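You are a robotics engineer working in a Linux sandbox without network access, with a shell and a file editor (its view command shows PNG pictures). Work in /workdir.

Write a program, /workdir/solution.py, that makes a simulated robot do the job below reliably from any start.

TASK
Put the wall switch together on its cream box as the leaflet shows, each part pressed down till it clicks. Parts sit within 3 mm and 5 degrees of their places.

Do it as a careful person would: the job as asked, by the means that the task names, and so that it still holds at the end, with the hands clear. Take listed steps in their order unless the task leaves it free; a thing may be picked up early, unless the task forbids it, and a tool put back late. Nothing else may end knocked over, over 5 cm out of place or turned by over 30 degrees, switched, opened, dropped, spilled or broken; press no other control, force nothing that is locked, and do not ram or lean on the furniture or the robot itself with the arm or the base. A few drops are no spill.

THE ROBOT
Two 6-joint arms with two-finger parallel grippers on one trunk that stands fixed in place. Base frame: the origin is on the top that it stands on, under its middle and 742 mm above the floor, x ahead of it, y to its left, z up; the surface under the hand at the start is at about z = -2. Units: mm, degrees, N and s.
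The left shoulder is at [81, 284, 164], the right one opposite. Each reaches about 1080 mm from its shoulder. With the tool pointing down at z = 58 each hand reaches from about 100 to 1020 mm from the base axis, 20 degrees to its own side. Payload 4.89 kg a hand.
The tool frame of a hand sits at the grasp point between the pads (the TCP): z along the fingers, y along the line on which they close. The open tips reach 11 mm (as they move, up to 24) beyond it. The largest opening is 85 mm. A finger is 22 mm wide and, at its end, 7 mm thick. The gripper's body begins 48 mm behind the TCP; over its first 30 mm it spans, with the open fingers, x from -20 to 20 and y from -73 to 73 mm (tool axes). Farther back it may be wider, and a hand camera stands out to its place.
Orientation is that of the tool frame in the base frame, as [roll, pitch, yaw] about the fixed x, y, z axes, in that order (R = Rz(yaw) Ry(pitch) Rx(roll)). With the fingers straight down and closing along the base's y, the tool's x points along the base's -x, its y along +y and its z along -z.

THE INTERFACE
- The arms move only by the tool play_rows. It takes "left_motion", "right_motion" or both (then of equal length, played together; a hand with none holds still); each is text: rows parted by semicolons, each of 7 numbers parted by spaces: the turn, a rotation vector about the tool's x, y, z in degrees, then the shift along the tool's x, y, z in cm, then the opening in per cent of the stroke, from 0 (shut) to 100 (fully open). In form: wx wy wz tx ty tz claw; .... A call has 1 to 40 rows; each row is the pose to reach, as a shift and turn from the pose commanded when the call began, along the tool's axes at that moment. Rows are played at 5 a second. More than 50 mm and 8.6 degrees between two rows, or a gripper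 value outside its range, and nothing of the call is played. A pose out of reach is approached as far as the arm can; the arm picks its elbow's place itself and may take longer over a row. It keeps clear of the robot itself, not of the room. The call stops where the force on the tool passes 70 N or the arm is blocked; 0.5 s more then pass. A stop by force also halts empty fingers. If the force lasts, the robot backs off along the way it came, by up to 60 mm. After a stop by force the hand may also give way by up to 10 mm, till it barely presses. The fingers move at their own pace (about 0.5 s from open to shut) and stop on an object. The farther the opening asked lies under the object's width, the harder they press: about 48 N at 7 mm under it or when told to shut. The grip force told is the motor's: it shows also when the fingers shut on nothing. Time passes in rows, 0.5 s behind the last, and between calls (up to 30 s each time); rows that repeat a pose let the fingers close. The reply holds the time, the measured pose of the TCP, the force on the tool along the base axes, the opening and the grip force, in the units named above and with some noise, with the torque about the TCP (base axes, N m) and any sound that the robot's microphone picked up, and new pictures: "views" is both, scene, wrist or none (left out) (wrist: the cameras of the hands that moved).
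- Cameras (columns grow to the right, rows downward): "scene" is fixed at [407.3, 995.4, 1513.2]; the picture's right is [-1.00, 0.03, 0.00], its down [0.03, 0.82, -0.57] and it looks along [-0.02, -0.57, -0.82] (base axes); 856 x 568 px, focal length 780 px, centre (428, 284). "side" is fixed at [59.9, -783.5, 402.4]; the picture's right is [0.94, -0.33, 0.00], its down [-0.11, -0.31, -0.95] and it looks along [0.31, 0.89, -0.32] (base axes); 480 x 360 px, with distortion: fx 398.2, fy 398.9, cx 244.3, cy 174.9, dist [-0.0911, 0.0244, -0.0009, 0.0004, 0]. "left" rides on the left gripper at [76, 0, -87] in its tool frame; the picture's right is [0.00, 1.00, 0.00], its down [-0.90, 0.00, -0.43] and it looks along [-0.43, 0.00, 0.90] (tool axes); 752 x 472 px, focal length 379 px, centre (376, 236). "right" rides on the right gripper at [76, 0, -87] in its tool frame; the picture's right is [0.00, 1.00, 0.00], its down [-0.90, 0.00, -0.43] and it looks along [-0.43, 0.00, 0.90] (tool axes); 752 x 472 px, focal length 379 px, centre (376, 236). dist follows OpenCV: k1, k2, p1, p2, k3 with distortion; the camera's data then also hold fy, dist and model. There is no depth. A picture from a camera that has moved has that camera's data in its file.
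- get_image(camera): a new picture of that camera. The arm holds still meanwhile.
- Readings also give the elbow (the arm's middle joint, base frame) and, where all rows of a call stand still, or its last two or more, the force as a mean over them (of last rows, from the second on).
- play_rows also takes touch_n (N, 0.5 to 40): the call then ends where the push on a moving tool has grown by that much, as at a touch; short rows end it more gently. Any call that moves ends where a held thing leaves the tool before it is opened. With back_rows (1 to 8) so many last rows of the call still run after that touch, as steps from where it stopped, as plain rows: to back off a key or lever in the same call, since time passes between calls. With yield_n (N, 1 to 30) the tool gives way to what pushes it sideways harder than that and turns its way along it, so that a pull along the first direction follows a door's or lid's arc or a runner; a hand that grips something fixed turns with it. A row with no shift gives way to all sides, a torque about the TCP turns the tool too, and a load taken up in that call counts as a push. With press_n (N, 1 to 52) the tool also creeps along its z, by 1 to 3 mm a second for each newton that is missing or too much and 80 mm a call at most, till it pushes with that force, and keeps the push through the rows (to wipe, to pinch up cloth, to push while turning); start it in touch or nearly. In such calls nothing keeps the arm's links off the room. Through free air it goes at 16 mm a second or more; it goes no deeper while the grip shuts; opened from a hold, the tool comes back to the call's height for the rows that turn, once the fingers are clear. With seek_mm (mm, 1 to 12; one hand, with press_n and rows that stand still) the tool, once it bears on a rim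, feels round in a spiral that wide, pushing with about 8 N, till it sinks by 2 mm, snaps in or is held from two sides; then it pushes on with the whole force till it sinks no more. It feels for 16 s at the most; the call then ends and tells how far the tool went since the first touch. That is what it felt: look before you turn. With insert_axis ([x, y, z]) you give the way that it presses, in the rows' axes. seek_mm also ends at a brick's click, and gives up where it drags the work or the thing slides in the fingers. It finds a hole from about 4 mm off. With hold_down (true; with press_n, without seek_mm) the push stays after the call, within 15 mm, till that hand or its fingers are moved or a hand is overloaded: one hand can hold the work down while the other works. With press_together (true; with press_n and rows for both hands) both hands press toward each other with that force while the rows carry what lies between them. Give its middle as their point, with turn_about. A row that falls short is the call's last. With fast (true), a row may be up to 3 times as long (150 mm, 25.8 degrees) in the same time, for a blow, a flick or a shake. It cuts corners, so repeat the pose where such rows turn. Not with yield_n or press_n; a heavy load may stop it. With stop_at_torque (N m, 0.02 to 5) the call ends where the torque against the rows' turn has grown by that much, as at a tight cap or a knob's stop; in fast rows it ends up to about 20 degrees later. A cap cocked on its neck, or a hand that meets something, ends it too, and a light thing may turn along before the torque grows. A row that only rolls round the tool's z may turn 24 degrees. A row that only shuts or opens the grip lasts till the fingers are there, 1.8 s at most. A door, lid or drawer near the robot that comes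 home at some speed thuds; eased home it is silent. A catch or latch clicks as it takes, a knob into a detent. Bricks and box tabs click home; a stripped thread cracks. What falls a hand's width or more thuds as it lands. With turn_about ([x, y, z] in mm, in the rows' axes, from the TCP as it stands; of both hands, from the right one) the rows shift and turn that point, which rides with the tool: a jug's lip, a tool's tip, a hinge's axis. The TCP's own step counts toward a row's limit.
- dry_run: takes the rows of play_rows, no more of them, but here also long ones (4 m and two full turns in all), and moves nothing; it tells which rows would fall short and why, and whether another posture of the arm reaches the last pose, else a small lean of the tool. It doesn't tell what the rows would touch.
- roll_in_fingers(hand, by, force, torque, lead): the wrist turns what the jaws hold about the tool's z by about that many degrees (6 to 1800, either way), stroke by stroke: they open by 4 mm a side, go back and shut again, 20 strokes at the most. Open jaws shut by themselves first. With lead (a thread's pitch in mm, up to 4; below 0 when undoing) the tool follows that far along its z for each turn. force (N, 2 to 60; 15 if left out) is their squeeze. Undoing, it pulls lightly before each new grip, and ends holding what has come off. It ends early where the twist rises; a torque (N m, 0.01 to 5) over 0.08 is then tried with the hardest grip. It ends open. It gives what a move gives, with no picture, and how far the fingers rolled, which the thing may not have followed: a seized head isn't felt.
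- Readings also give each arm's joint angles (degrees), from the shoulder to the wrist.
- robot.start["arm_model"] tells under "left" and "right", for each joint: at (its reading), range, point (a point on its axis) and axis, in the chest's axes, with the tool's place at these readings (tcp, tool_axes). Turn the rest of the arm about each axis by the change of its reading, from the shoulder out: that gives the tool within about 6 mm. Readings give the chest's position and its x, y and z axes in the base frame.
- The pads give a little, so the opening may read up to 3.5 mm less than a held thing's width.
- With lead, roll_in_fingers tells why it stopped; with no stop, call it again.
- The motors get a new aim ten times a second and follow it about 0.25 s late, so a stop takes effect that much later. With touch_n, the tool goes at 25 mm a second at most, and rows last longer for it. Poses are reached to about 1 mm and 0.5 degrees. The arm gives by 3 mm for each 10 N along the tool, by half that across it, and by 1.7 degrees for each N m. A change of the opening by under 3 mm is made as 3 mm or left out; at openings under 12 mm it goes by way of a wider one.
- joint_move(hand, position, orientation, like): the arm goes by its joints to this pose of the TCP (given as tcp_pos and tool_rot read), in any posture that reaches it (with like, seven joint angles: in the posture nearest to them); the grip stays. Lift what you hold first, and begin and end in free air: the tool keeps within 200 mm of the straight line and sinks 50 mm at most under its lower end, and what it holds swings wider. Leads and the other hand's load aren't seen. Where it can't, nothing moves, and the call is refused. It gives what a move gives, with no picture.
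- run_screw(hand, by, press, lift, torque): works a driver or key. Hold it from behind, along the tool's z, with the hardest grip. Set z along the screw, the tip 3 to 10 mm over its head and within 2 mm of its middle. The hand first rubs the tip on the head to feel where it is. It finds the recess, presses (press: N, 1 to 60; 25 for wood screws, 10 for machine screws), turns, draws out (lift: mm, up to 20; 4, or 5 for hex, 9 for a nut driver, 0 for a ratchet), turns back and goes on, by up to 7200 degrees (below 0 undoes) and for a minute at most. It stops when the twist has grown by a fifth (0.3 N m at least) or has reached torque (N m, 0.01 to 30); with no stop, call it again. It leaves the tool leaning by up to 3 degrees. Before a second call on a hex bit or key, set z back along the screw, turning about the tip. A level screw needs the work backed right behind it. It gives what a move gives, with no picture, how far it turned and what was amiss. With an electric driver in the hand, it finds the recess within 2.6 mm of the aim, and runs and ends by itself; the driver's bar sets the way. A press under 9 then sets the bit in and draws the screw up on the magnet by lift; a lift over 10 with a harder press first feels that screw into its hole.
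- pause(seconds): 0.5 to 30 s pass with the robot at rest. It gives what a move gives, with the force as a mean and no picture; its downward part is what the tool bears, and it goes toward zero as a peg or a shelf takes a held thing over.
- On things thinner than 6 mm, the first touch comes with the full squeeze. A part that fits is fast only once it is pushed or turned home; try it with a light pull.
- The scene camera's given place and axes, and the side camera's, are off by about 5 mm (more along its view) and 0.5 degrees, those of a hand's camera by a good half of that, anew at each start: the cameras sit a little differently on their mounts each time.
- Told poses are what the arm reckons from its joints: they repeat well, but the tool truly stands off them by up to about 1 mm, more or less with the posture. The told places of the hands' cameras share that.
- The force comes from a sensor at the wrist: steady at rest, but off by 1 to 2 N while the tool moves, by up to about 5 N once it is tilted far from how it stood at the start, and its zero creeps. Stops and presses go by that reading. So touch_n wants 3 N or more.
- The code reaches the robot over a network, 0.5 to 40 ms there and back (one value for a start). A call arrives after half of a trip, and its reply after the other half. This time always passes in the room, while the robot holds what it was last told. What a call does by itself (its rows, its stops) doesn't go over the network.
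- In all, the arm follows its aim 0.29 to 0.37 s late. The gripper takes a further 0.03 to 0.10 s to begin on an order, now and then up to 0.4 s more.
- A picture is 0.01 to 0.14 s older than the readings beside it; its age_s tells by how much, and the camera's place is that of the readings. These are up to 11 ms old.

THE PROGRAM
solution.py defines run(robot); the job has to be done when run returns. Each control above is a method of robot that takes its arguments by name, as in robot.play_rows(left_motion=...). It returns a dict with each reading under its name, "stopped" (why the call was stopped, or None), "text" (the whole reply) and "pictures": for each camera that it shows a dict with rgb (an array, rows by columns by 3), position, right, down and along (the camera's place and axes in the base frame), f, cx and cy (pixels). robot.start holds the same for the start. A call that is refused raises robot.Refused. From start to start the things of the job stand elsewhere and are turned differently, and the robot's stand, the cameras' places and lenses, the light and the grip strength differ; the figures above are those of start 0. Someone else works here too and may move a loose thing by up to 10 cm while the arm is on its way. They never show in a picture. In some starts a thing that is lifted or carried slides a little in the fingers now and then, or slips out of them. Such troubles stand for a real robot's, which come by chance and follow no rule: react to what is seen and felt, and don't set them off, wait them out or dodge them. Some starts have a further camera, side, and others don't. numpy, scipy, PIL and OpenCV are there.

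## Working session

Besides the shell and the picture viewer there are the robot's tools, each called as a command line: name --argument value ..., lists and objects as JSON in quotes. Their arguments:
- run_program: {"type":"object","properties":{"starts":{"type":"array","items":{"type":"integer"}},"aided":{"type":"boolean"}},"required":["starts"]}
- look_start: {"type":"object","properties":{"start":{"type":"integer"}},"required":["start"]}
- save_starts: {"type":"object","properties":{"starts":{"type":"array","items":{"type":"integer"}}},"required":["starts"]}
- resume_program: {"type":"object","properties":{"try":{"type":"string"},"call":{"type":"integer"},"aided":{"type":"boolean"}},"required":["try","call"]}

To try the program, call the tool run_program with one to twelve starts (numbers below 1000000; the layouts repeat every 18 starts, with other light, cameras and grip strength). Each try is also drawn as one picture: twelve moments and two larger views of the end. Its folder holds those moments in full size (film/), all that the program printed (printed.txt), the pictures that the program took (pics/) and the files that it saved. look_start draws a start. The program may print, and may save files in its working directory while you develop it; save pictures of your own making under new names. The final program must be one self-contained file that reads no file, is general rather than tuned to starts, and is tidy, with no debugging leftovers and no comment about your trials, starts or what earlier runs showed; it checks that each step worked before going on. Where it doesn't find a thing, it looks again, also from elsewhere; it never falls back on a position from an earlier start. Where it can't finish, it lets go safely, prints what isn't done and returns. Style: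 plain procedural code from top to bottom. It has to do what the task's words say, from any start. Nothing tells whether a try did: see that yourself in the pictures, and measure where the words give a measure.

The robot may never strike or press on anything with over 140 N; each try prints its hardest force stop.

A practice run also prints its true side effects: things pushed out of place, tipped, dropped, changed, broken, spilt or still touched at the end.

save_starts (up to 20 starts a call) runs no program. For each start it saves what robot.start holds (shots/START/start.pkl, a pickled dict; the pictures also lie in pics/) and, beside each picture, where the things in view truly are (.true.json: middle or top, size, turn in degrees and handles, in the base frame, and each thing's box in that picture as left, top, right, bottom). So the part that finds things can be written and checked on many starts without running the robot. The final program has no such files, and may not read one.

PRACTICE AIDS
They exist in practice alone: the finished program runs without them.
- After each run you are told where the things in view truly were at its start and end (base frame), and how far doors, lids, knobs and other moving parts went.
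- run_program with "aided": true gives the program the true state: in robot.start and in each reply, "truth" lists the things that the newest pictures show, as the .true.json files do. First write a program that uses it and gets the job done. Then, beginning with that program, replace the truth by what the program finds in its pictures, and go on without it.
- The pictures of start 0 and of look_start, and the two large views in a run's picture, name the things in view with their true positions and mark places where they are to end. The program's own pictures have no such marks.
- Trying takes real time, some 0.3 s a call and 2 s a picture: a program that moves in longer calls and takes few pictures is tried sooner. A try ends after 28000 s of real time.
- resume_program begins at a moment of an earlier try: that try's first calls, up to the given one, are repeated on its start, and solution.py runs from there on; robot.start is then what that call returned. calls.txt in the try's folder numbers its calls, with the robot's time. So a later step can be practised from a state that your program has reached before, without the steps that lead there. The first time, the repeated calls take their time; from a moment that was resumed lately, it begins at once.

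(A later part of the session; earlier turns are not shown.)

```bash
cd /workdir && printf '\n\n' | cat - dev/src/40_arm.py > /tmp/x && mv /tmp/x dev/src/40_arm.py && dev/build.sh && cp -r dev/src dev/src_v7 && cp solution.py dev/solution_v7.py && sed -n 305,775p solution.py
```

```text
1543 solution.py


# ---------------------------------------------------------------- seeing

# How well a brightness, relative to the bench round it, suits each colour of plastic.
TONES = {"white": ((-0.7, -0.2, 0.2), (0, 0.5, 1)),
         "grey": ((-1.0, -0.45, 0.12, 0.42), (0.2, 1, 1, 0)),
         "black": ((-0.35, 0.25), (1, 0))}
BATCH = 400  # so many poses are rated at a time, to spare memory


def ramp(values, zero, one):
    return np.clip((values - zero) / (one - zero), 0, 1)


def smooth(image, sigma):
    return cv2.GaussianBlur(image, (0, 0), sigma)


def pixels(view, points):
    """Where points, given in the camera's frame, lie in its picture."""
    return points[..., :2] / np.maximum(points[..., 2:], 1) * view["f"] + view["centre"]


def sample(image, spots):
    """The image's values at a two-dimensional array of spots; zero outside it."""
    return cv2.remap(image, spots.astype(np.float32), None, cv2.INTER_LINEAR)


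def share_seen(view, points):
    """What share of these points, given in the base frame, a view has in plain sight."""
    return sample(view["free"], pixels(view, apply(inv(view["place"]), [points]))).mean()


def chroma(rgb):
    light = np.log(smooth(rgb.astype(np.float32), 1.0) + 6)
    return light[..., ::2] - light[..., 1:2]


def strokes(image):
    """Thin edges, each pixel holding its strength times the cosine and sine of twice its direction."""
    along_x, along_y = (cv2.Sobel(image, -1, dx, 1 - dx, scale=1 / 8) for dx in (1, 0))
    xx, yy, xy = (np.einsum("ijk,ijk->ij", a, b) for a, b in ((along_x,) * 2, (along_y,) * 2, (along_x, along_y)))
    strength, twice = np.sqrt(np.hypot(xx - yy, 2 * xy)), np.arctan2(2 * xy, xx - yy)
    spots = np.dstack(np.meshgrid(*(np.arange(size, dtype=np.float32) for size in strength.shape[::-1])))
    across = np.dstack([np.cos(twice / 2), np.sin(twice / 2)])
    crest = (strength >= sample(strength, spots + across)) & (strength > sample(strength, spots - across))
    return -np.dstack([np.cos(twice), np.sin(twice)]) * (crest * ramp(strength, 0.02, 0.08))[..., None]


def plain_view(picture, mount):
    """A picture prepared for matching edges."""
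    axes = Rotation.from_matrix(np.column_stack([picture[axis] for axis in ("right", "down", "along")]))
    image = smooth(picture["rgb"].astype(np.float32), 0.6)
    return {"place": pose(axes.as_matrix(), picture["position"]) @ mount, "f": np.float32(picture["f"]),
            "centre": np.float32([picture["cx"] - 0.5, picture["cy"] - 0.5]), "image": image,
            "strokes": strokes(np.log(image + 25)), "free": np.ones(image.shape[:2], np.uint8)}


def learn_colours(pictures):
    """The hues that one camera gives to colourless things, the board and the bench, and the board's darkness."""
    hues = np.vstack([chroma(picture["rgb"])[::6, ::6].reshape(-1, 2) for picture in pictures])
    light = np.log(np.concatenate([picture["rgb"][::6, ::6, 1].ravel() for picture in pictures]) + 15.0)
    centres = np.array([(-0.03, 0.0), (-0.36, 0.0), np.percentile(hues, (70, 30), axis=0).diagonal()])
    for _ in range(6):
        nearest = norm(hues[:, None] - centres, axis=2).argmin(1)
        centres = np.array([np.median(hues[nearest == k], axis=0) if (nearest == k).any() else centres[k]
                            for k in range(3)])
    darker = np.median(light[nearest == 2]) - np.median(light[nearest == 1]) if (nearest == 1).any() else 0.4
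    return centres, darker


def add_colours(view, picture, centres, darker):
    """Adds maps of what is teal, what is colourless, and how bright each spot is for the light it lies in."""
    shares = (chroma(picture["rgb"]) - np.float32(centres[0])) @ np.float32(inv(centres[1:] - centres[0]))
    teal, wood = ramp(shares[..., 0], 0.35, 0.6), ramp(shares[..., 1], 0.2, 0.4)
    light = np.log(view["image"][..., 1] + 15)
    bench = teal + ramp(shares[..., 1], 0.6, 0.8)
    sums = np.dstack([bench * (light + np.float32(darker) * (teal - 0.5)), bench])
    sums = smooth(cv2.resize(sums, None, fx=1 / 8, fy=1 / 8, interpolation=cv2.INTER_AREA), 5)
    sums += 0.01 * sums.mean((0, 1)) + 1e-9
    view.update(teal=teal, colourless=(1 - teal) * (1 - wood),
                tone=light - cv2.resize(sums[..., 0] / sums[..., 1], light.shape[::-1]))


def colour_map(view, colour):
    if colour in TONES:
        return view["colourless"] * np.interp(view["tone"], *TONES[colour]).astype(np.float32)
    return view[colour] if colour else np.zeros(view["free"].shape, np.float32)


def hulls(place, blocks):
    """Cuboids as clouds of points in the base frame."""
    return [apply(place, block_skin(corners, 40)) for corners in blocks]


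def without(views, clouds, margin=1):
    """The views with all that these convex clouds of points cover taken out of account."""
    result = []
    for view in views:
        free, to_camera = view["free"].copy(), inv(view["place"])
        for cloud in clouds:
            points = apply(to_camera, cloud)
            points = points[points[:, 2] > 15]
            if len(points) > 2:
                hull = cv2.convexHull(np.rint(pixels(view, points)).astype(np.int32))
                cv2.fillConvexPoly(free, hull, 0)
                cv2.polylines(free, [hull], True, 0, 2 * margin + 1)
        result.append({**view, "free": free})
    return result


def layered(views, colour, blur):
    """The views, each with an image that holds its edges and one colour, blurred, and what is in sight."""
    result = []
    for view in views:
        edges = smooth(view["strokes"], blur) * np.float32(2.5 * blur)
        edges /= np.maximum(1, np.hypot(edges[..., :1], edges[..., 1:]))
        free = view["free"].astype(np.float32)
        layers = np.dstack([edges, smooth(colour_map(view, colour), blur / 2), free]) * free[..., None]
        result.append({**view, "layers": layers})
    return result


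def unexplained(views, shape, place):
    """The views without the edges of a known thing, as far as they show them: what lies on that thing stays in."""
    result = []
    for view in views:
        seen, step = inv(view["place"]) @ place, shape["edges"][:, 1] * (0.5 + shape["radius"] / 200)
        pieces = pixels(view, apply(seen, np.stack([shape["edges"][:, 0] + s * step for s in SIDES], axis=1)))
        twice = 2 * np.arctan2(*(pieces[:, 1] - pieces[:, 0]).T[::-1])
        values = sample(layered([view], None, 1.5)[0]["layers"], pieces.mean(1)[None])[0]
        found = values[:, 0] * np.cos(twice) + values[:, 1] * np.sin(twice)
        pieces = np.rint(pieces[np.minimum(found, np.convolve(found, [0.2] * 5, "same")) > 0.35]).astype(np.int32)
        band = int(5 * view["f"] / max(inv(seen)[2, 3], 130))
        result.append({**view, "free": cv2.polylines(view["free"].copy(), list(pieces), False, 0, 2),
                       "colourless": cv2.polylines(view["colourless"].copy(), list(pieces), False, 0, band)})
    return result


def in_sight(shape, view, seen):
    """Which of these poses, given in the camera's frame, put the thing at least partly into the picture."""
    middle = seen[:, :3, :3] @ shape["middle"] + seen[:, :3, 3]
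    return (np.abs(middle[:, :2]) < middle[:, 2:] * view["centre"] / view["f"] + shape["radius"]).all(1)


def rate(shape, views, places, whole=False):
    """How well the layered views show a thing at each pose, from 0 to 1; with whole, most of it must be in sight."""
    if len(places) > BATCH:
        return np.concatenate([rate(shape, views, places[k:k + BATCH], whole) for k in range(0, len(places), BATCH)])
    hits, weights = np.zeros((2, len(places), 3))
    share = np.zeros(len(places))
    edges = shape["splits"][1]
    for view in views:
        seen = (inv(view["place"]) @ places).astype(np.float32)
        rows = np.flatnonzero(in_sight(shape, view, seen))
        if not len(rows):
            continue
        turns, shifts = seen[rows, :3, :3].transpose(0, 2, 1), seen[rows, :3, 3]
        eyes = -np.einsum("nij,nj->ni", turns, shifts) - shape["middle"]
        points, along = shape["samples"] @ turns + shifts[:, None], shape["along"] @ turns
        values = sample(view["layers"], pixels(view, points))
        weight = shape["counts"][np.argmax(eyes @ DIRECTIONS.T, axis=1)] * values[..., 3]
        depthward = along[..., 2] / np.maximum(points[:, :edges, 2], 1)
        x, y = (along[..., k] - points[:, :edges, k] * depthward for k in (0, 1))
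        length = np.hypot(x, y) + 1e-6
        found = values[..., 2]
        found[:, :edges] = (values[:, :edges, 0] * (x * x - y * y) + values[:, :edges, 1] * 2 * x * y) / length ** 2
        weight[:, :edges] *= length
        hits[rows] += np.add.reduceat(found * weight, shape["splits"], axis=1)
        weights[rows] += np.add.reduceat(weight, shape["splits"], axis=1)
        share[rows] = np.maximum(share[rows], values[..., 3].mean(1))
    on_edge, inside, rim = (hits / (weights + 0.15 * np.add.reduceat(shape["counts"].mean(0), shape["splits"]))).T
    scores = 0.6 * on_edge + 0.4 * (inside - rim) if shape["colour"] else on_edge
    return scores * ramp(share, 0.1, 0.7) if whole else scores


def nudged(places, steps):
    """Poses turned about their own origins by the first three numbers of a step and shifted by the rest."""
    result = np.array(np.broadcast_to(places, (len(steps), 4, 4)))
    result[:, :3, :3] = Rotation.from_rotvec(steps[:, :3], degrees=True).as_matrix() @ result[:, :3, :3]
    result[:, :3, 3] += steps[:, 3:]
    return result


def nearest_edges(view, spots, across, reach):
    """How far along across the nearest clear edge lies from each spot, and how clear it is."""
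    offsets = np.arange(-reach - 1, reach + 1.01, 0.5)
    track = spots[:, None] + offsets[:, None] * across[:, None]
    profile = sum(sample(view["image"], track + k * across[:, None, ::-1] * (1, -1)) for k in (-1.5, 0, 1.5)) / 3
    slope = norm(profile[:, 2:] - profile[:, :-2], axis=2) / (profile.mean((1, 2))[:, None] + 25)
    before, peak, after, offsets = slope[:, :-2], slope[:, 1:-1], slope[:, 2:], offsets[2:-2]
    merit = (peak > before) * (peak >= after) * np.minimum(peak, 0.25) ** 0.7 * np.exp(-1.4 * (offsets / reach) ** 2)
    best = np.arange(len(spots)), merit.argmax(1)
    between = (before[best] - after[best]) / np.minimum(before[best] - 2 * peak[best] + after[best], -1e-6)
    return offsets[best[1]] + np.clip(between, -1, 1) / 4, (merit[best] > 0) * ramp(peak[best], 0.025, 0.1)


def fit(shape, views, place, spread, reaches=(5, 4, 3, 2, 2)):
    """Draws a pose onto the edges in the views; spread tells how freely it may turn and shift."""
    total, start = np.zeros(6), place
    firmness = np.maximum(spread, 1e-3) ** -2.0
    for reach in reaches:
        rows = []
        for view in views:
            seen = inv(view["place"]) @ place
            points = apply(seen, shape["edges"][:, 0])
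            shown = np.flatnonzero(sample(view["free"], pixels(view, points)[None])[0] * (points[:, 2] > 15))
            own = shape["edges"][shown, 0]
            shown = shown[~ray_hits(own, inv(seen)[:3, 3] - own, shape["blocks"], -0.6)]
            if len(shown) < 5:
                continue
            points = points[shown]
            spots = pixels(view, points)
            along = pixels(view, points + shape["edges"][shown, 1] @ seen[:3, :3].T) - spots
            across = along[:, ::-1] * (1, -1) / (norm(along, axis=1, keepdims=True) + 1e-9)
            depthward = -np.sum(across * points[:, :2], axis=1) / points[:, 2]
            pull = np.column_stack([across, depthward]) * view["f"] / points[:, 2:] @ view["place"][:3, :3].T
            twist = np.radians(np.cross(shape["edges"][shown, 0] @ place[:3, :3].T, pull))
            rows.append(np.column_stack([twist, pull, *nearest_edges(view, spots, across, reach)]))
        if not rows:
            break
        rows, step = np.vstack(rows), np.zeros(6)
        effect, offset, clear = rows[:, :6], rows[:, 6], rows[:, 7]
        for share in (0.6, 0.6, 0.25, 0.25, 0.25):
            weight = clear / (1 + ((offset - effect @ step) / (share * reach)) ** 2) ** 2 / 2
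            step = np.linalg.solve(effect.T * weight @ effect + np.diag(firmness),
                                   effect.T @ (weight * offset) - firmness * total)
        total += step
        place = nudged(start, total[None])[0]
    return place


def distinct(shape, places, scores, count):
    """The best poses, leaving out those that fill nearly the same room as a better one."""
    chosen, outlines = [], np.zeros((0, len(shape["corners"]), 3))
    for place in places[np.argsort(-scores)[:20 * count]]:
        twins = [apply(place @ yawed(angle), shape["corners"]) for angle in (0, 180)]
        if all((np.abs(outlines - twin).max((1, 2)) > 3).all() for twin in twins):
            chosen.append(place)
            outlines = np.vstack([outlines, twins[:1]])
        if len(chosen) == count:
            break
    return np.array(chosen)


def search(shape, views, starts, spread, blur=3.0, count=40, whole=False):
    """The pose near any of the starts at which the views show a thing best, and how well they do."""
    random, spread, places = np.random.default_rng(0), np.array(spread, float), np.array(starts)
    views = [view for view in views if in_sight(shape, view, inv(view["place"]) @ places).any()]
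    coarse, fine = layered(views, shape["colour"], blur), layered(views, shape["colour"], 1.0)
    places = distinct(shape, places, rate(shape, coarse, places, whole), count)
    for scale in (1, 1, 0.6, 0.35):
        steps = random.normal(size=(len(places), 30, 6)) * spread * scale
        steps[:, 0] = 0
        trials = nudged(np.repeat(places, 30, axis=0), steps.reshape(-1, 6))
        scores = rate(shape, coarse, trials, whole).reshape(-1, 30)
        places, scores = trials[30 * np.arange(len(places)) + scores.argmax(1)], scores.max(1)
    places = np.array([fit(shape, views, place, spread) for place in distinct(shape, places, scores, count // 5 + 1)])
    best = places[rate(shape, fine, places, whole).argmax()]
    others = [fit(shape, views, place, spread) for place in nudged(best, random.normal(size=(4, 6)) * spread / 2)]
    places = np.array([fit(shape, views, best, spread, (2, 2))] + others)
    scores = rate(shape, fine, places, whole)
    return places[scores.argmax()], scores.max()


def find_mount(pictures, tool):
    """How a camera truly sits against its told place, from where it sees the pads of its open fingers."""
    views = [plain_view(picture, np.eye(4)) for picture in pictures]
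    face, tip = OPEN / 2, 10.4
    pad = np.array([[(-11, 0, -30), (-11, 0, -4)], [(-7, 0, 0), (7, 0, 0)], [(11, 1, -3.3), (11, 6, -3.3)],
                    [(11, 6.43, -36), (11, 6.43, -4)], [(11, 1.31, -36), (11, 1.31, -4)],
                    [(11, 2, -37.6), (11, 6.5, -37.6)]]) + (0, face, tip)
    lines = apply(inv(views[-1]["place"]) @ tool, np.vstack([pad, pad * (1, -1, 1)]))
    shifts = grid(*[np.arange(-12.5, 12.6, 1.25)] * 3)
    place, score = search(make_shape(None, [block(1, 1, -9, -8)], lines),
                          [{**view, "place": np.eye(4)} for view in views],
                          [pose(at=shift) for shift in shifts], (0.25, 0.25, 0.25, 0.7, 0.7, 0.7))
    return inv(place), score


# ---------------------------------------------------------------- finding the things

# The ways each part may come to rest, as turns from upright; the likelier ones are named more often.
MODULE_RESTS = [(0, 0, 0)] * 2 + [(0, 90, 0)] * 4 + [(90, 0, 0), (0, 180, 0)]
RESTS = {"cover": [(0, 0, 0)], "frame": [(0, 0, 0)], "outlet": MODULE_RESTS, "mechanism": MODULE_RESTS,
         "rocker": [(0, 0, 0)] * 3 + [(0, 35, 0), (25, 0, 0), (0, 90, 0), (0, 180, 0)]}
# The match from which on a part counts as seen.
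SURE = {"cover": 0.5, "frame": 0.5, "outlet": 0.5, "mechanism": 0.47, "rocker": 0.55}
LEVEL = np.array([0, 0, 1, 1, 1, 1])  # the turns and shifts that keep a thing level


def link_cloud(start, end, radius):
    """Points round a link of an arm."""
    return (np.linspace(start, end, 8)[:, None] + (radius + 4) * DIRECTIONS[::8]).reshape(-1, 3)


def make_view(job, hand, reading):
    """A hand camera's picture, calibrated, with its colours sorted and the robot itself blanked out."""
    picture = reading["pictures"][hand]
    view = plain_view(picture, job["mount"][hand])
    add_colours(view, picture, *job["colours"][hand])
    clouds = hulls(tool_pose(reading, hand), hand_blocks(reading[hand + "_gripper_width"])[:-4])
    clouds += [cloud for place, blocks in STAND for cloud in hulls(place, blocks)]
    clouds += [link_cloud(*link) for arm in HANDS for link in arm_forward(arm, joints_of(reading, arm))[1]]
    return without([view], clouds)[0]


def clouds_of(things):
    return [cloud for kind, place in things for cloud in hulls(place, SHAPES[kind]["blocks"])]


def built(job):
    """The box and the parts that sit in it."""
    return [("box", job["box"])] + [(kind, job["box"] @ seat) for kind, seat in job["done"]]


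def assembly(job):
    """The shape of the box with the parts that are in it so far."""
    pieces = [("box", pose())] + job["done"]
    blocks, lines = (np.vstack([DRAWINGS[kind][k] + seat[:3, 3] for kind, seat in pieces]) for k in (1, 2))
    return make_shape(None, blocks, lines[~ray_hits(lines.mean(1), UP, blocks, -0.6, 0, 1e4)])


def singled_out(job, views, part=None):
    """The views without the floor, the leaflet, the edges of the assembly and all known loose parts but one."""
    stand = apply(job["leaflet"] @ pose((-60, 0, 0)), block_skin(block(424, 200, -6, 0, y=100), 40))
    clouds = clouds_of((other["kind"], other["place"]) for other in job["loose"] if other is not part)
    clouds += [np.vstack(clouds_of([("leaflet", job["leaflet"])]) + [stand])]
    clouds += [grid(np.arange(-835, -34, 40), np.arange(-1200, 1201, 40), [job["bench"]])]
    return unexplained(unexplained(without(views, clouds), assembly(job), job["box"]), SHAPES["board"], job["board"])


def off_box(job, views):
    """The views without the box, its nest and what is built into it."""
    return without(views, clouds_of(built(job)) + hulls(job["board"], SHAPES["board"]["blocks"][1:5]))


def beside_box(job, points):
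    """How far outside the outline of the box these points lie."""
    return (np.abs(apply(inv(job["box"]), points)[..., :2]) - (58, 36)).max(-1)


def scattered(place, spread, count):
    """Poses spread evenly, by so much either way, round one."""
    return nudged(place, np.random.default_rng(0).uniform(-1, 1, (count, 6)) * spread)


def find_board(views):
    starts = scattered(yawed(-90, (220, -20, 3)), (0, 0, 28, 100, 190, 8), 12000)
    rough = search(SHAPES["board"], views, starts, (0, 0, 1, 4, 8, 3), 8)[0]
    return search(SHAPES["board"], views, scattered(rough, (0, 0, 1, 4, 20, 6), 2000), (0, 0, 0.3, 2, 2, 2))


def find_leaflet(job, views):
    foot = yawed(-90, (370, -20, job["bench"] + 5.5)) @ pose((60, 0, 0))
    rough = search(SHAPES["leaflet"], views, scattered(foot, (0, 0, 35, 110, 220, 0), 9000), (0, 0, 1, 4, 8, 0), 8)[0]
    return search(SHAPES["leaflet"], views, scattered(rough, (0, 0, 1, 5, 20, 0), 1000), (0, 0, 0.3, 2, 2, 0))


def darkness(views, place, marks, beside):
    """How much darker marks on a part's face are than points beside them, in each view that shows them."""
    found = []
    for view in views:
        seen = inv(view["place"]) @ place
        eye = inv(seen)[:3, 3] - marks[0]
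        where = pixels(view, apply(seen, [marks, beside]))
        if eye[2] > 0.45 * norm(eye) and sample(view["free"], where).all():
            dark, light = sample(view["image"], where)[..., 0].mean(1)
            found.append(np.log((light + 10) / (dark + 10)))
    return found


def right_way_round(kind, views, place):
    """Settles by a part's marks what its outline leaves open: the outlet's side, the rocker's face."""
    if kind == "outlet":
        middle_hole = grid((1.9, 2.5), (-0.6, 0.6), [19.5])
        if sum(darkness(views, place, middle_hole, middle_hole * (-1, 1, 1))) < 0:
            return place @ yawed(180)
    if kind == "rocker" and abs(place[2, 2]) > 0.5:
        faces = [place, place @ pose((180, 0, 0), (0, 0, 5))]
        upper, lower = sorted(faces, key=lambda face: -face[2, 2])
        dashes = [value for s in SIDES
                  for value in darkness(views, upper, *(grid((-2, 0, 2), [y * s], [6.5]) for y in (16, 13)))]
        return upper if np.median(dashes or [1]) > 0.06 else lower
    return place


def small_steps(kind):
    """A spread of turns and shifts that move a part's corners by a couple of mm."""
    return np.array([150 / SHAPES[kind]["radius"]] * 3 + [2] * 3)


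def likely_spots(shape, views, xs, ys, z, count):
    """Spots drawn from a level grid, mostly where the views show a thing's colour."""
    spots, sums = grid(xs, ys, [z]), np.zeros((len(xs), len(ys), 2), np.float32)
    for view in views:
        where = pixels(view, apply(inv(view["place"]), spots)).reshape(len(xs), len(ys), 2)
        sums += sample(np.dstack([colour_map(view, shape["colour"]) * view["free"], view["free"]]), where)
    odds = smooth(sums[..., 0] / (sums[..., 1] + 0.3), shape["radius"] / 9).ravel().astype(float) ** 3 + 1e-12
    return spots[np.random.default_rng(0).choice(len(spots), count, p=odds / odds.sum())]


def settled(kind, views, place, score):
    """A match laid level on its nearest face, unless the views clearly show the part askew."""
    axis, steps = np.abs(place[2, :3]).argmax(), small_steps(kind) * LEVEL
    turn = Rotation.align_vectors([UP], [place[:3, axis] * np.sign(place[2, axis])])[0]
    starts = scattered(pose(turn.as_matrix() @ place[:3, :3], place[:3, 3]), steps, 200)
    level, level_score = search(SHAPES[kind], views, starts, steps / 2, 2, 5, True)
    return level if level_score + 35 / SHAPES[kind]["radius"] ** 2 > score else place, max(score, level_score)


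def hunt(kind, views, spots, tilt, hints):
    """The pose, resting on one of the spots or near a hinted pose, at which the views best show a part; how well."""
    shape, random, count = SHAPES[kind], np.random.default_rng(1), len(spots)
    rests = np.array([pose(turn) for turn in RESTS[kind]])[random.integers(len(RESTS[kind]), size=count)]
    starts = nudged(rests, random.normal(size=(count, 6)) * (tilt, tilt, 0, 0, 0, 0) * small_steps(kind))
    starts = nudged(starts, random.uniform(-180, 180, (count, 6)) * (0, 0, 1, 0, 0, 0))
    starts[:, :3, 3] = spots - np.outer((starts[:, 2, :3] @ shape["corners"].T).min(1), UP)
    starts, blur = np.concatenate([starts] + hints), 4 if hints else 3
    place, score = settled(kind, views, *search(shape, views, starts, small_steps(kind), blur, count // 150, True))
    return right_way_round(kind, views, place), score


def in_seat(job, kind, views, middle):
    """The best match for a part that has sunk into a seat, where the assembly hides much of it."""
    shape, screens = SHAPES[kind], assembly(job)["blocks"] - middle - 2 * UP
    shown = np.array([~ray_hits(shape["samples"], toward, screens, 0, 0, 1e4) for toward in DIRECTIONS])
    shape = {**shape, "blocks": np.vstack([shape["blocks"], screens]), "counts": shape["counts"] * shown}
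    steps, seat = small_steps(kind), job["box"] @ pose(at=middle)
    level = search(shape, views, scattered(shifted(seat, UP), LEVEL * steps / 2, 300), steps / 8, 2, 5)
    askew = search(shape, views, scattered(shifted(seat, 5 * UP), 2.5 * steps, 3000), steps / 2, 3, 20)
    allowance = {"rocker": 0.04, "cover": 0.13}.get(kind, 0.08)  # a flush part's edges merge with its neighbours'
    place, score = max((level[0], level[1] + allowance), askew, key=lambda match: match[1])
    return right_way_round(kind, views, place), score


def on_box(job, kind, views, hints):
    """The best match for a part that lies on the box or leans against it."""
    shape, (x, y, z), random = SHAPES[kind], job["box"][:3, 3], np.random.default_rng(2)
    spots = likely_spots(shape, views, np.arange(x - 90, x + 90, 3), np.arange(y - 110, y + 110, 3), z, 24000)
    over = beside_box(job, spots) < random.uniform(-15, 15, len(spots))
    spots[:, 2] += np.where(over, random.uniform(-15, 18, len(spots)), random.uniform(-44, -20, len(spots)))
    place, score = hunt(kind, views, spots, 3.5, hints)
    inside = apply(inv(job["box"]) @ place, shape["samples"][slice(*shape["splits"][1:])])
    return place, score * (ray_hits(inside, UP, assembly(job)["blocks"], 0, 0, 0.1).mean() < 0.35)


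def open_seats(job, kind):
    """The middles of the seats that a part of this kind may have fallen into."""
    taken = [seat[0, 3] for other, seat in job["done"] if other == kind]
    bays = {"mechanism": (-24, 0, 24), "rocker": (-24, 24)}.get(kind, [0])
    return [(bay, 0, dict(STEPS)[kind][2]) for bay in bays if bay not in taken and kind == STEPS[len(job["done"])][0]]


def locate(job, kind, views, last_seen=None):
    """The best match for a part on the bench or, failing that, at the box."""
    shape, bare = SHAPES[kind], off_box(job, views)
    hints = [] if last_seen is None else [[last_seen], scattered(last_seen, 1.5 * small_steps(kind), 500)]
    spots = likely_spots(shape, bare, np.arange(-50, 560, 3), np.arange(-600, 600, 3), job["bench"] + 20, 6000)
    spots[:, 2] = job["bench"] + np.random.default_rng(2).uniform(0, 9, len(spots))
    place, score = hunt(kind, bare, spots, 1.3, hints)
    if score > SURE[kind] and beside_box(job, place[:3, 3]) > shape["radius"] + 10:
        return place, score
    matches = [in_seat(job, kind, views, middle) for middle in open_seats(job, kind)]
    return max((place, score), on_box(job, kind, views, hints), *matches, key=lambda match: match[1])


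# ---------------------------------------------------------------- planning

# Where each part can be gripped: the axis that the fingers close along, and the piece between them.
```

run_program --starts '[84,85,86,87,88,89,90,91,92,93,94,95]'

```text
start 84: the program ran to its end; ended at 638 s after 357 calls; force stops 0; side effects: none; picture: runs/033_start84/film.png
truly, at the start (base frame, mm): support frame middle [258.0, 268.0, 13.0], turned -79.0 degrees; switch mechanism middle [301.0, 154.0, 14.0], turned -15.0 degrees; switch mechanism middle [289.0, -183.0, 13.0], turned -3.0 degrees; slim outlet insert middle [210.0, 118.0, 16.0], turned -82.0 degrees; rocker key middle [203.0, -161.0, 12.0], turned -93.0 degrees; rocker key middle [200.0, -216.0, 12.0], turned -93.0 degrees; cover plate middle [234.0, -380.0, 13.0], turned 142.0 degrees; wall switch leaflet middle [459.0, -100.0, 130.0], turned -87.0 degrees
truly, at the end (base frame, mm): support frame middle [227.0, -48.0, 36.0], turned -93.0 degrees; switch mechanism middle [225.0, -72.0, 35.0], turned -93.0 degrees; switch mechanism middle [228.0, -24.0, 35.0], turned -93.0 degrees; slim outlet insert middle [227.0, -48.0, 39.0], turned -93.0 degrees; rocker key middle [226.0, -72.0, 53.0], turned -93.0 degrees; rocker key middle [228.0, -24.0, 53.0], turned -93.0 degrees; cover plate middle [227.0, -48.0, 48.0], turned -93.0 degrees; surface box middle [227.0, -48.0, 23.0], turned -93.0 degrees; wall switch board middle [227.0, -47.0, 6.0], turned -93.0 degrees; wall switch leaflet middle [459.0, -100.0, 130.0], turned -87.0 degrees
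The frame clicked into place.
The mechanism clicked into place.
The mechanism clicked into place.
Trying again: the outlet is no longer where it was
The outlet clicked into place.
The rocker clicked into place.
The rocker clicked into place.
The cover clicked into place.

start 85: the program ran to its end; ended at 642 s after 370 calls; force stops 0; side effects: none; picture: runs/033_start85/film.png
truly, at the start (base frame, mm): support frame middle [350.0, 267.0, 14.0], turned -32.0 degrees; switch mechanism middle [317.0, 91.0, 16.0], turned -12.0 degrees; switch mechanism middle [224.0, 193.0, 17.0], turned -130.0 degrees; slim outlet insert middle [226.0, 108.0, 17.0], turned -145.0 degrees; rocker key middle [248.0, -146.0, 13.0], turned -171.0 degrees; rocker key middle [181.0, -156.0, 13.0], turned -102.0 degrees; cover plate middle [226.0, -334.0, 13.0], turned 167.0 degrees; wall switch leaflet middle [471.0, -90.0, 131.0], turned -96.0 degrees
truly, at the end (base frame, mm): support frame middle [236.0, 6.0, 37.0], turned -102.0 degrees; switch mechanism middle [241.0, 29.0, 36.0], turned -102.0 degrees; switch mechanism middle [231.0, -18.0, 36.0], turned -102.0 degrees; slim outlet insert middle [236.0, 6.0, 40.0], turned -102.0 degrees; rocker key middle [241.0, 29.0, 55.0], turned -102.0 degrees; rocker key middle [231.0, -18.0, 54.0], turned -102.0 degrees; cover plate middle [236.0, 6.0, 49.0], turned -102.0 degrees; surface box middle [236.0, 6.0, 24.0], turned -102.0 degrees; wall switch board middle [235.0, 6.0, 7.0], turned -102.0 degrees; wall switch leaflet middle [471.0, -90.0, 131.0], turned -96.0 degrees
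The frame clicked into place.
Trying again: the left hand missed the mechanism at [338. 104.  36.]
The mechanism clicked into place.
The mechanism clicked into place.
The outlet clicked into place.
The rocker clicked into place.
The rocker clicked into place.
The cover clicked into place.

start 86: the program ran to its end; ended at 689 s after 367 calls; force stops 0; side effects: none; picture: runs/033_start86/film.png
truly, at the start (base frame, mm): support frame middle [241.0, 279.0, 13.0], turned 148.0 degrees; switch mechanism middle [271.0, 185.0, 16.0], turned 28.0 degrees; switch mechanism middle [282.0, -90.0, 14.0], turned 17.0 degrees; slim outlet insert middle [222.0, 116.0, 16.0], turned -62.0 degrees; rocker key middle [263.0, -183.0, 12.0], turned 124.0 degrees; rocker key middle [197.0, -167.0, 12.0], turned -91.0 degrees; cover plate middle [225.0, -320.0, 16.0], turned -75.0 degrees; wall switch leaflet middle [446.0, 11.0, 130.0], turned -86.0 degrees
truly, at the end (base frame, mm): support frame middle [220.0, 2.0, 36.0], turned 89.0 degrees; switch mechanism middle [219.0, -22.0, 35.0], turned 89.0 degrees; switch mechanism middle [220.0, 26.0, 35.0], turned -91.0 degrees; slim outlet insert middle [220.0, 2.0, 39.0], turned -91.0 degrees; rocker key middle [220.0, 26.0, 54.0], turned 89.0 degrees; rocker key middle [219.0, -22.0, 53.0], turned -92.0 degrees; cover plate middle [220.0, 2.0, 48.0], turned -92.0 degrees; surface box middle [220.0, 2.0, 23.0], turned -91.0 degrees; wall switch board middle [219.0, 3.0, 6.0], turned -91.0 degrees; wall switch leaflet middle [446.0, 11.0, 130.0], turned -86.0 degrees
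The frame clicked into place.
The mechanism clicked into place.
The mechanism clicked into place.
The outlet clicked into place.
The rocker clicked into place.
The rocker clicked into place.
Trying again: the cover is not in the fingers
The cover clicked into place.

start 87: the program ran to its end; ended at 627 s after 340 calls; force stops 0; side effects: none; picture: runs/033_start87/film.png
truly, at the start (base frame, mm): support frame middle [309.0, 339.0, 8.0], turned -110.0 degrees; switch mechanism middle [267.0, 235.0, 16.0], turned -98.0 degrees; switch mechanism middle [306.0, 132.0, 11.0], turned -177.0 degrees; slim outlet insert middle [224.0, 152.0, 11.0], turned 95.0 degrees; rocker key middle [211.0, -65.0, 6.0], turned -101.0 degrees; rocker key middle [255.0, -132.0, 6.0], turned 135.0 degrees; cover plate middle [230.0, -259.0, 8.0], turned -156.0 degrees; wall switch leaflet middle [507.0, 31.0, 124.0], turned -99.0 degrees
truly, at the end (base frame, mm): support frame middle [251.0, 44.0, 31.0], turned -101.0 degrees; switch mechanism middle [255.0, 68.0, 30.0], turned -101.0 degrees; switch mechanism middle [246.0, 21.0, 30.0], turned -100.0 degrees; slim outlet insert middle [251.0, 44.0, 33.0], turned -101.0 degrees; rocker key middle [247.0, 21.0, 48.0], turned -101.0 degrees; rocker key middle [255.0, 68.0, 47.0], turned 79.0 degrees; cover plate middle [251.0, 44.0, 43.0], turned 79.0 degrees; surface box middle [251.0, 44.0, 18.0], turned -101.0 degrees; wall switch board middle [250.0, 45.0, 1.0], turned -101.0 degrees; wall switch leaflet middle [507.0, 31.0, 124.0], turned -99.0 degrees
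The frame clicked into place.
The mechanism clicked into place.
Trying again: the left hand missed the mechanism at [330. 140.  32.]
The mechanism clicked into place.
The outlet clicked into place.
The rocker clicked into place.
The rocker clicked into place.
The cover clicked into place.

start 88: the program ran to its end; ended at 765 s after 396 calls; force stops 0; side effects: none; picture: runs/033_start88/film.png
truly, at the start (base frame, mm): support frame middle [122.0, 220.0, 14.0], turned 114.0 degrees; switch mechanism middle [178.0, 123.0, 17.0], turned 15.0 degrees; switch mechanism middle [40.0, 211.0, 16.0], turned -167.0 degrees; slim outlet insert middle [208.0, 43.0, 15.0], turned 13.0 degrees; rocker key middle [94.0, 51.0, 13.0], turned 13.0 degrees; rocker key middle [219.0, -454.0, 9.0], turned 3.0 degrees; cover plate middle [317.0, -416.0, 12.0], turned -24.0 degrees; wall switch leaflet middle [407.0, 3.0, 131.0], turned -90.0 degrees
truly, at the end (base frame, mm): support frame middle [178.0, -99.0, 37.0], turned 103.0 degrees; switch mechanism middle [183.0, -122.0, 36.0], turned 103.0 degrees; switch mechanism middle [172.0, -75.0, 36.0], turned 103.0 degrees; slim outlet insert middle [178.0, -99.0, 40.0], turned -77.0 degrees; rocker key middle [172.0, -75.0, 54.0], turned -77.0 degrees; rocker key middle [183.0, -122.0, 54.0], turned -77.0 degrees; cover plate middle [178.0, -99.0, 49.0], turned 104.0 degrees; surface box middle [178.0, -99.0, 24.0], turned -77.0 degrees; wall switch board middle [177.0, -99.0, 7.0], turned -77.0 degrees; wall switch leaflet middle [407.0, 3.0, 131.0], turned -90.0 degrees
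The frame clicked into place.
The mechanism clicked into place.
The mechanism clicked into place.
The outlet clicked into place.
The rocker clicked into place.
The rocker clicked into place.
The cover clicked into place.

start 89: the program ran to its end; ended at 719 s after 408 calls; force stops 0; side effects: none; picture: runs/033_start89/film.png
truly, at the start (base frame, mm): support frame middle [137.0, 214.0, 15.0], turned 60.0 degrees; switch mechanism middle [117.0, 85.0, 18.0], turned -105.0 degrees; switch mechanism middle [167.0, 19.0, 23.0], turned -79.0 degrees; slim outlet insert middle [232.0, 134.0, 15.0], turned 13.0 degrees; rocker key middle [240.0, 43.0, 12.0], turned 96.0 degrees; rocker key middle [285.0, -233.0, 14.0], turned -105.0 degrees; cover plate middle [293.0, -445.0, 15.0], turned 26.0 degrees; wall switch leaflet middle [464.0, -145.0, 132.0], turned -71.0 degrees
truly, at the end (base frame, mm): support frame middle [218.0, -120.0, 38.0], turned -77.0 degrees; switch mechanism middle [224.0, -143.0, 37.0], turned -77.0 degrees; switch mechanism middle [213.0, -96.0, 37.0], turned -77.0 degrees; slim outlet insert middle [218.0, -120.0, 41.0], turned -77.0 degrees; rocker key middle [213.0, -96.0, 55.0], turned -77.0 degrees; rocker key middle [224.0, -143.0, 55.0], turned -77.0 degrees; cover plate middle [218.0, -120.0, 50.0], turned 103.0 degrees; surface box middle [218.0, -120.0, 25.0], turned -77.0 degrees; wall switch board middle [217.0, -120.0, 8.0], turned -77.0 degrees; wall switch leaflet middle [464.0, -145.0, 132.0], turned -71.0 degrees
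The frame clicked into place.
The mechanism clicked into place.
The mechanism clicked into place.
The outlet clicked into place.
The rocker clicked into place.
The rocker clicked into place.
Trying again: the cover is not in the fingers
The cover clicked into place.

start 90: the program ran to its end; ended at 612 s after 357 calls; force stops 0; side effects: none; picture: runs/033_start90/film.png
truly, at the start (base frame, mm): support frame middle [296.0, 321.0, 14.0], turned -21.0 degrees; switch mechanism middle [339.0, 81.0, 9.0], turned 1.0 degrees; switch mechanism middle [302.0, 221.0, 17.0], turned -75.0 degrees; slim outlet insert middle [197.0, 208.0, 16.0], turned 176.0 degrees; rocker key middle [288.0, -65.0, 12.0], turned 112.0 degrees; rocker key middle [214.0, -103.0, 12.0], turned -94.0 degrees; cover plate middle [260.0, -251.0, 14.0], turned 14.0 degrees; wall switch leaflet middle [500.0, 81.0, 130.0], turned -87.0 degrees; surface box middle [245.0, 65.0, 24.0], turned -94.0 degrees; wall switch board middle [245.0, 65.0, 7.0], turned -94.0 degrees
truly, at the end (base frame, mm): support frame middle [246.0, 65.0, 37.0], turned -94.0 degrees; switch mechanism middle [247.0, 89.0, 36.0], turned -94.0 degrees; switch mechanism middle [244.0, 41.0, 36.0], turned -95.0 degrees; slim outlet insert middle [246.0, 65.0, 39.0], turned -94.0 degrees; rocker key middle [248.0, 89.0, 54.0], turned 86.0 degrees; rocker key middle [244.0, 41.0, 53.0], turned -94.0 degrees; cover plate middle [246.0, 65.0, 49.0], turned -94.0 degrees; surface box middle [246.0, 65.0, 24.0], turned -94.0 degrees; wall switch board middle [245.0, 65.0, 7.0], turned -94.0 degrees; wall switch leaflet middle [500.0, 81.0, 130.0], turned -87.0 degrees
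The frame clicked into place.
The mechanism clicked into place.
The mechanism clicked into place.
The outlet clicked into place.
The rocker clicked into place.
The rocker clicked into place.
The cover clicked into place.

start 91: the program ran to its end; ended at 718 s after 391 calls; force stops 0; side effects: none; picture: runs/033_start91/film.png
truly, at the start (base frame, mm): support frame middle [212.0, 291.0, 10.0], turned -57.0 degrees; switch mechanism middle [227.0, 71.0, 13.0], turned -99.0 degrees; switch mechanism middle [273.0, 170.0, 9.0], turned 17.0 degrees; slim outlet insert middle [172.0, 60.0, 13.0], turned 136.0 degrees; rocker key middle [227.0, -389.0, 4.0], turned 43.0 degrees; rocker key middle [285.0, -145.0, 8.0], turned 103.0 degrees; cover plate middle [334.0, -315.0, 8.0], turned 12.0 degrees; wall switch leaflet middle [470.0, 43.0, 126.0], turned -94.0 degrees; surface box middle [230.0, -30.0, 20.0], turned -82.0 degrees; wall switch board middle [230.0, -30.0, 3.0], turned -82.0 degrees
truly, at the end (base frame, mm): support frame middle [230.0, -29.0, 33.0], turned -82.0 degrees; switch mechanism middle [234.0, -53.0, 32.0], turned -82.0 degrees; switch mechanism middle [227.0, -5.0, 32.0], turned -82.0 degrees; slim outlet insert middle [230.0, -29.0, 35.0], turned -82.0 degrees; rocker key middle [227.0, -5.0, 50.0], turned 97.0 degrees; rocker key middle [233.0, -53.0, 50.0], turned 97.0 degrees; cover plate middle [230.0, -29.0, 45.0], turned 97.0 degrees; surface box middle [230.0, -29.0, 20.0], turned -82.0 degrees; wall switch board middle [230.0, -30.0, 3.0], turned -82.0 degrees; wall switch leaflet middle [470.0, 43.0, 126.0], turned -94.0 degrees
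The frame clicked into place.
The mechanism clicked into place.
The mechanism clicked into place.
The outlet clicked into place.
The rocker clicked into place.
The rocker clicked into place.
The cover clicked into place.

start 92: the program ran to its end; ended at 650 s after 373 calls; force stops 0; side effects: none; picture: runs/033_start92/film.png
truly, at the start (base frame, mm): support frame middle [158.0, 223.0, 14.0], turned -72.0 degrees; switch mechanism middle [246.0, 152.0, 12.0], turned 5.0 degrees; switch mechanism middle [235.0, 87.0, 17.0], turned -88.0 degrees; slim outlet insert middle [160.0, 123.0, 17.0], turned 155.0 degrees; rocker key middle [277.0, -196.0, 12.0], turned 65.0 degrees; rocker key middle [297.0, -251.0, 12.0], turned -117.0 degrees; cover plate middle [292.0, -367.0, 18.0], turned -83.0 degrees; wall switch leaflet middle [444.0, -91.0, 130.0], turned -80.0 degrees
truly, at the end (base frame, mm): support frame middle [222.0, -83.0, 37.0], turned 102.0 degrees; switch mechanism middle [227.0, -107.0, 36.0], turned -78.0 degrees; slim outlet insert middle [222.0, -83.0, 39.0], turned -78.0 degrees; rocker key middle [227.0, -107.0, 53.0], turned 102.0 degrees; rocker key middle [217.0, -60.0, 53.0], turned -78.0 degrees; cover plate middle [222.0, -83.0, 48.0], turned -78.0 degrees; surface box middle [222.0, -83.0, 24.0], turned -78.0 degrees; wall switch board middle [221.0, -84.0, 7.0], turned -78.0 degrees; wall switch leaflet middle [444.0, -91.0, 130.0], turned -80.0 degrees
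The frame clicked into place.
The mechanism clicked into place.
The mechanism clicked into place.
The outlet clicked into place.
The rocker clicked into place.
The rocker clicked into place.
The cover clicked into place.

start 93: the program ran to its end; ended at 612 s after 342 calls; force stops 0; side effects: none; picture: runs/033_start93/film.png
truly, at the start (base frame, mm): support frame middle [246.0, 349.0, 14.0], turned -100.0 degrees; switch mechanism middle [310.0, 338.0, 17.0], turned 58.0 degrees; switch mechanism middle [308.0, 276.0, 14.0], turned -10.0 degrees; slim outlet insert middle [238.0, -62.0, 17.0], turned -28.0 degrees; rocker key middle [188.0, 215.0, 13.0], turned 27.0 degrees; rocker key middle [276.0, 191.0, 13.0], turned -68.0 degrees; cover plate middle [146.0, -254.0, 15.0], turned 170.0 degrees; wall switch leaflet middle [439.0, -36.0, 131.0], turned -98.0 degrees; surface box middle [209.0, 69.0, 24.0], turned -100.0 degrees; wall switch board middle [209.0, 69.0, 7.0], turned -100.0 degrees
truly, at the end (base frame, mm): support frame middle [210.0, 69.0, 37.0], turned -100.0 degrees; switch mechanism middle [206.0, 46.0, 37.0], turned 80.0 degrees; switch mechanism middle [214.0, 93.0, 37.0], turned 80.0 degrees; slim outlet insert middle [210.0, 69.0, 40.0], turned -100.0 degrees; rocker key middle [206.0, 46.0, 55.0], turned -100.0 degrees; rocker key middle [215.0, 93.0, 55.0], turned -100.0 degrees; cover plate middle [210.0, 69.0, 49.0], turned -100.0 degrees; surface box middle [210.0, 69.0, 24.0], turned -100.0 degrees; wall switch board middle [209.0, 69.0, 7.0], turned -100.0 degrees; wall switch leaflet middle [439.0, -36.0, 131.0], turned -98.0 degrees
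The frame clicked into place.
The mechanism clicked into place.
The mechanism clicked into place.
The outlet clicked into place.
The rocker clicked into place.
The rocker clicked into place.
The cover clicked into place.

start 94: the program ran to its end; ended at 952 s after 489 calls; force stops 0; side effects: none; picture: runs/033_start94/film.png
truly, at the start (base frame, mm): support frame middle [263.0, 388.0, 12.0], turned 167.0 degrees; switch mechanism middle [164.0, 361.0, 18.0], turned 179.0 degrees; switch mechanism middle [262.0, 176.0, 14.0], turned -5.0 degrees; slim outlet insert middle [264.0, 62.0, 10.0], turned -21.0 degrees; rocker key middle [202.0, -60.0, 14.0], turned 19.0 degrees; rocker key middle [203.0, 181.0, 14.0], turned 12.0 degrees; cover plate middle [142.0, -261.0, 18.0], turned 174.0 degrees; wall switch leaflet middle [415.0, -12.0, 132.0], turned -89.0 degrees
truly, at the end (base frame, mm): support frame middle [178.0, 50.0, 38.0], turned 85.0 degrees; switch mechanism middle [175.0, 26.0, 38.0], turned 85.0 degrees; switch mechanism middle [180.0, 74.0, 38.0], turned -95.0 degrees; slim outlet insert middle [178.0, 50.0, 41.0], turned -95.0 degrees; rocker key middle [176.0, 26.0, 56.0], turned 84.0 degrees; rocker key middle [180.0, 74.0, 55.0], turned 85.0 degrees; cover plate middle [178.0, 50.0, 50.0], turned -95.0 degrees; surface box middle [178.0, 50.0, 25.0], turned -95.0 degrees; wall switch board middle [176.0, 50.0, 8.0], turned -95.0 degrees; wall switch leaflet middle [415.0, -12.0, 132.0], turned -89.0 degrees
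The frame clicked into place.
Trying again: the mechanism is not in the fingers
Trying again: the left hand finds no way to [272. 582.  95.]
The mechanism clicked into place.
The mechanism clicked into place.
The outlet clicked into place.
The rocker clicked into place.
The rocker clicked into place.
The cover clicked into place.

start 95: the program ran to its end; ended at 628 s after 353 calls; force stops 0; side effects: none; picture: runs/033_start95/film.png
truly, at the start (base frame, mm): support frame middle [230.0, 364.0, 5.0], turned -175.0 degrees; switch mechanism middle [169.0, 131.0, 10.0], turned 18.0 degrees; switch mechanism middle [287.0, 151.0, 6.0], turned 0.0 degrees; slim outlet insert middle [185.0, 273.0, 10.0], turned 59.0 degrees; rocker key middle [284.0, -194.0, -3.0], turned -178.0 degrees; rocker key middle [261.0, -119.0, 5.0], turned 123.0 degrees; cover plate middle [264.0, -289.0, 5.0], turned -164.0 degrees; wall switch leaflet middle [463.0, 36.0, 123.0], turned -91.0 degrees
truly, at the end (base frame, mm): support frame middle [217.0, 29.0, 30.0], turned 90.0 degrees; switch mechanism middle [217.0, 5.0, 29.0], turned 90.0 degrees; switch mechanism middle [216.0, 53.0, 29.0], turned 90.0 degrees; slim outlet insert middle [217.0, 29.0, 32.0], turned -90.0 degrees; rocker key middle [217.0, 5.0, 47.0], turned -90.0 degrees; rocker key middle [217.0, 53.0, 46.0], turned 90.0 degrees; cover plate middle [217.0, 29.0, 41.0], turned -90.0 degrees; surface box middle [217.0, 29.0, 17.0], turned -90.0 degrees; wall switch board middle [216.0, 29.0, 0.0], turned -90.0 degrees; wall switch leaflet middle [463.0, 36.0, 123.0], turned -91.0 degrees
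The frame clicked into place.
The mechanism clicked into place.
Trying again: the mechanism is not in the fingers
The mechanism clicked into place.
The outlet clicked into place.
The rocker clicked into place.
The rocker clicked into place.
The cover clicked into place.
```

```bash
cd /workdir; ls runs/033_start92 runs/033_start92/film; cmp solution.py dev/solution_v7.py && echo unchanged; for d in runs/033_*; do echo $d snaps $(grep -o -i "snap" $d/calls.txt | wc -l) pops $(grep -o -i "pop" $d/calls.txt | wc -l) thuds $(grep -o -i "thud" $d/calls.txt | wc -l); done; head -c 900 runs/033_start92/calls.txt
```

```text
runs/033_start92:
calls.txt
film
film.png
pics
printed.txt
solution.py

runs/033_start92/film:
00_0s.png
01_26s.png
02_87s.png
03_118s.png
04_150s.png
05_194s.png
06_229s.png
07_287s.png
08_356s.png
09_446s.png
10_554s.png
11_650s.png
unchanged
runs/033_start84 snaps 0 pops 0 thuds 0
runs/033_start85 snaps 0 pops 0 thuds 0
runs/033_start86 snaps 0 pops 0 thuds 0
runs/033_start87 snaps 0 pops 0 thuds 0
runs/033_start88 snaps 0 pops 0 thuds 0
runs/033_start89 snaps 0 pops 0 thuds 0
runs/033_start90 snaps 0 pops 0 thuds 0
runs/033_start91 snaps 0 pops 0 thuds 0
runs/033_start92 snaps 0 pops 0 thuds 0
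runs/033_start93 snaps 0 pops 0 thuds 0
runs/033_start94 snaps 0 pops 0 thuds 0
runs/033_start95 snaps 0 pops 0 thuds 0
1 0.8 s play_rows
2 1.9 s play_rows
3 1.9 s dry_run
4 4.7 s play_rows
5 4.7 s dry_run
6 6.9 s play_rows
7 6.9 s dry_run
8 9.3 s play_rows
9 9.3 s dry_run
10 10.9 s play_rows
11 10.9 s get_image
12 11.0 s dry_run
13 12.4 s play_rows
14 12.4 s get_image
15 12.4 s dry_run
16 13.8 s play_rows
17 13.8 s get_image
18 13.8 s dry_run
19 15.4 s play_rows
20 15.4 s get_image
21 17.1 s dry_run
22 20.1 s play_rows
23 20.1 s dry_run
24 23.1 s play_rows
25 23.1 s get_image
26 23.1 s dry_run
27 24.6 s play_rows
28 24.6 s get_image
29 24.6 s dry_run
30 26.0 s play_rows
31 26.0 s get_image
32 26.0 s dry_run
33 27.6 s play_rows
34 27.6 s get_image
35 44.3 s dry_run
36 46.5 s play_rows
37 46.5 s get_image
38 46.6 s dry_run
39 48.4 s play_rows
40 48.5 s get_image
41 71.4 s dry_run
42 74.2 s play_rows
43 74.2 s get_image
44 74.3 s dry_run
45 76.1 s play_rows
46 76.2 s get_image
47 80.4 s dry_run
48 83.6 s pl
```

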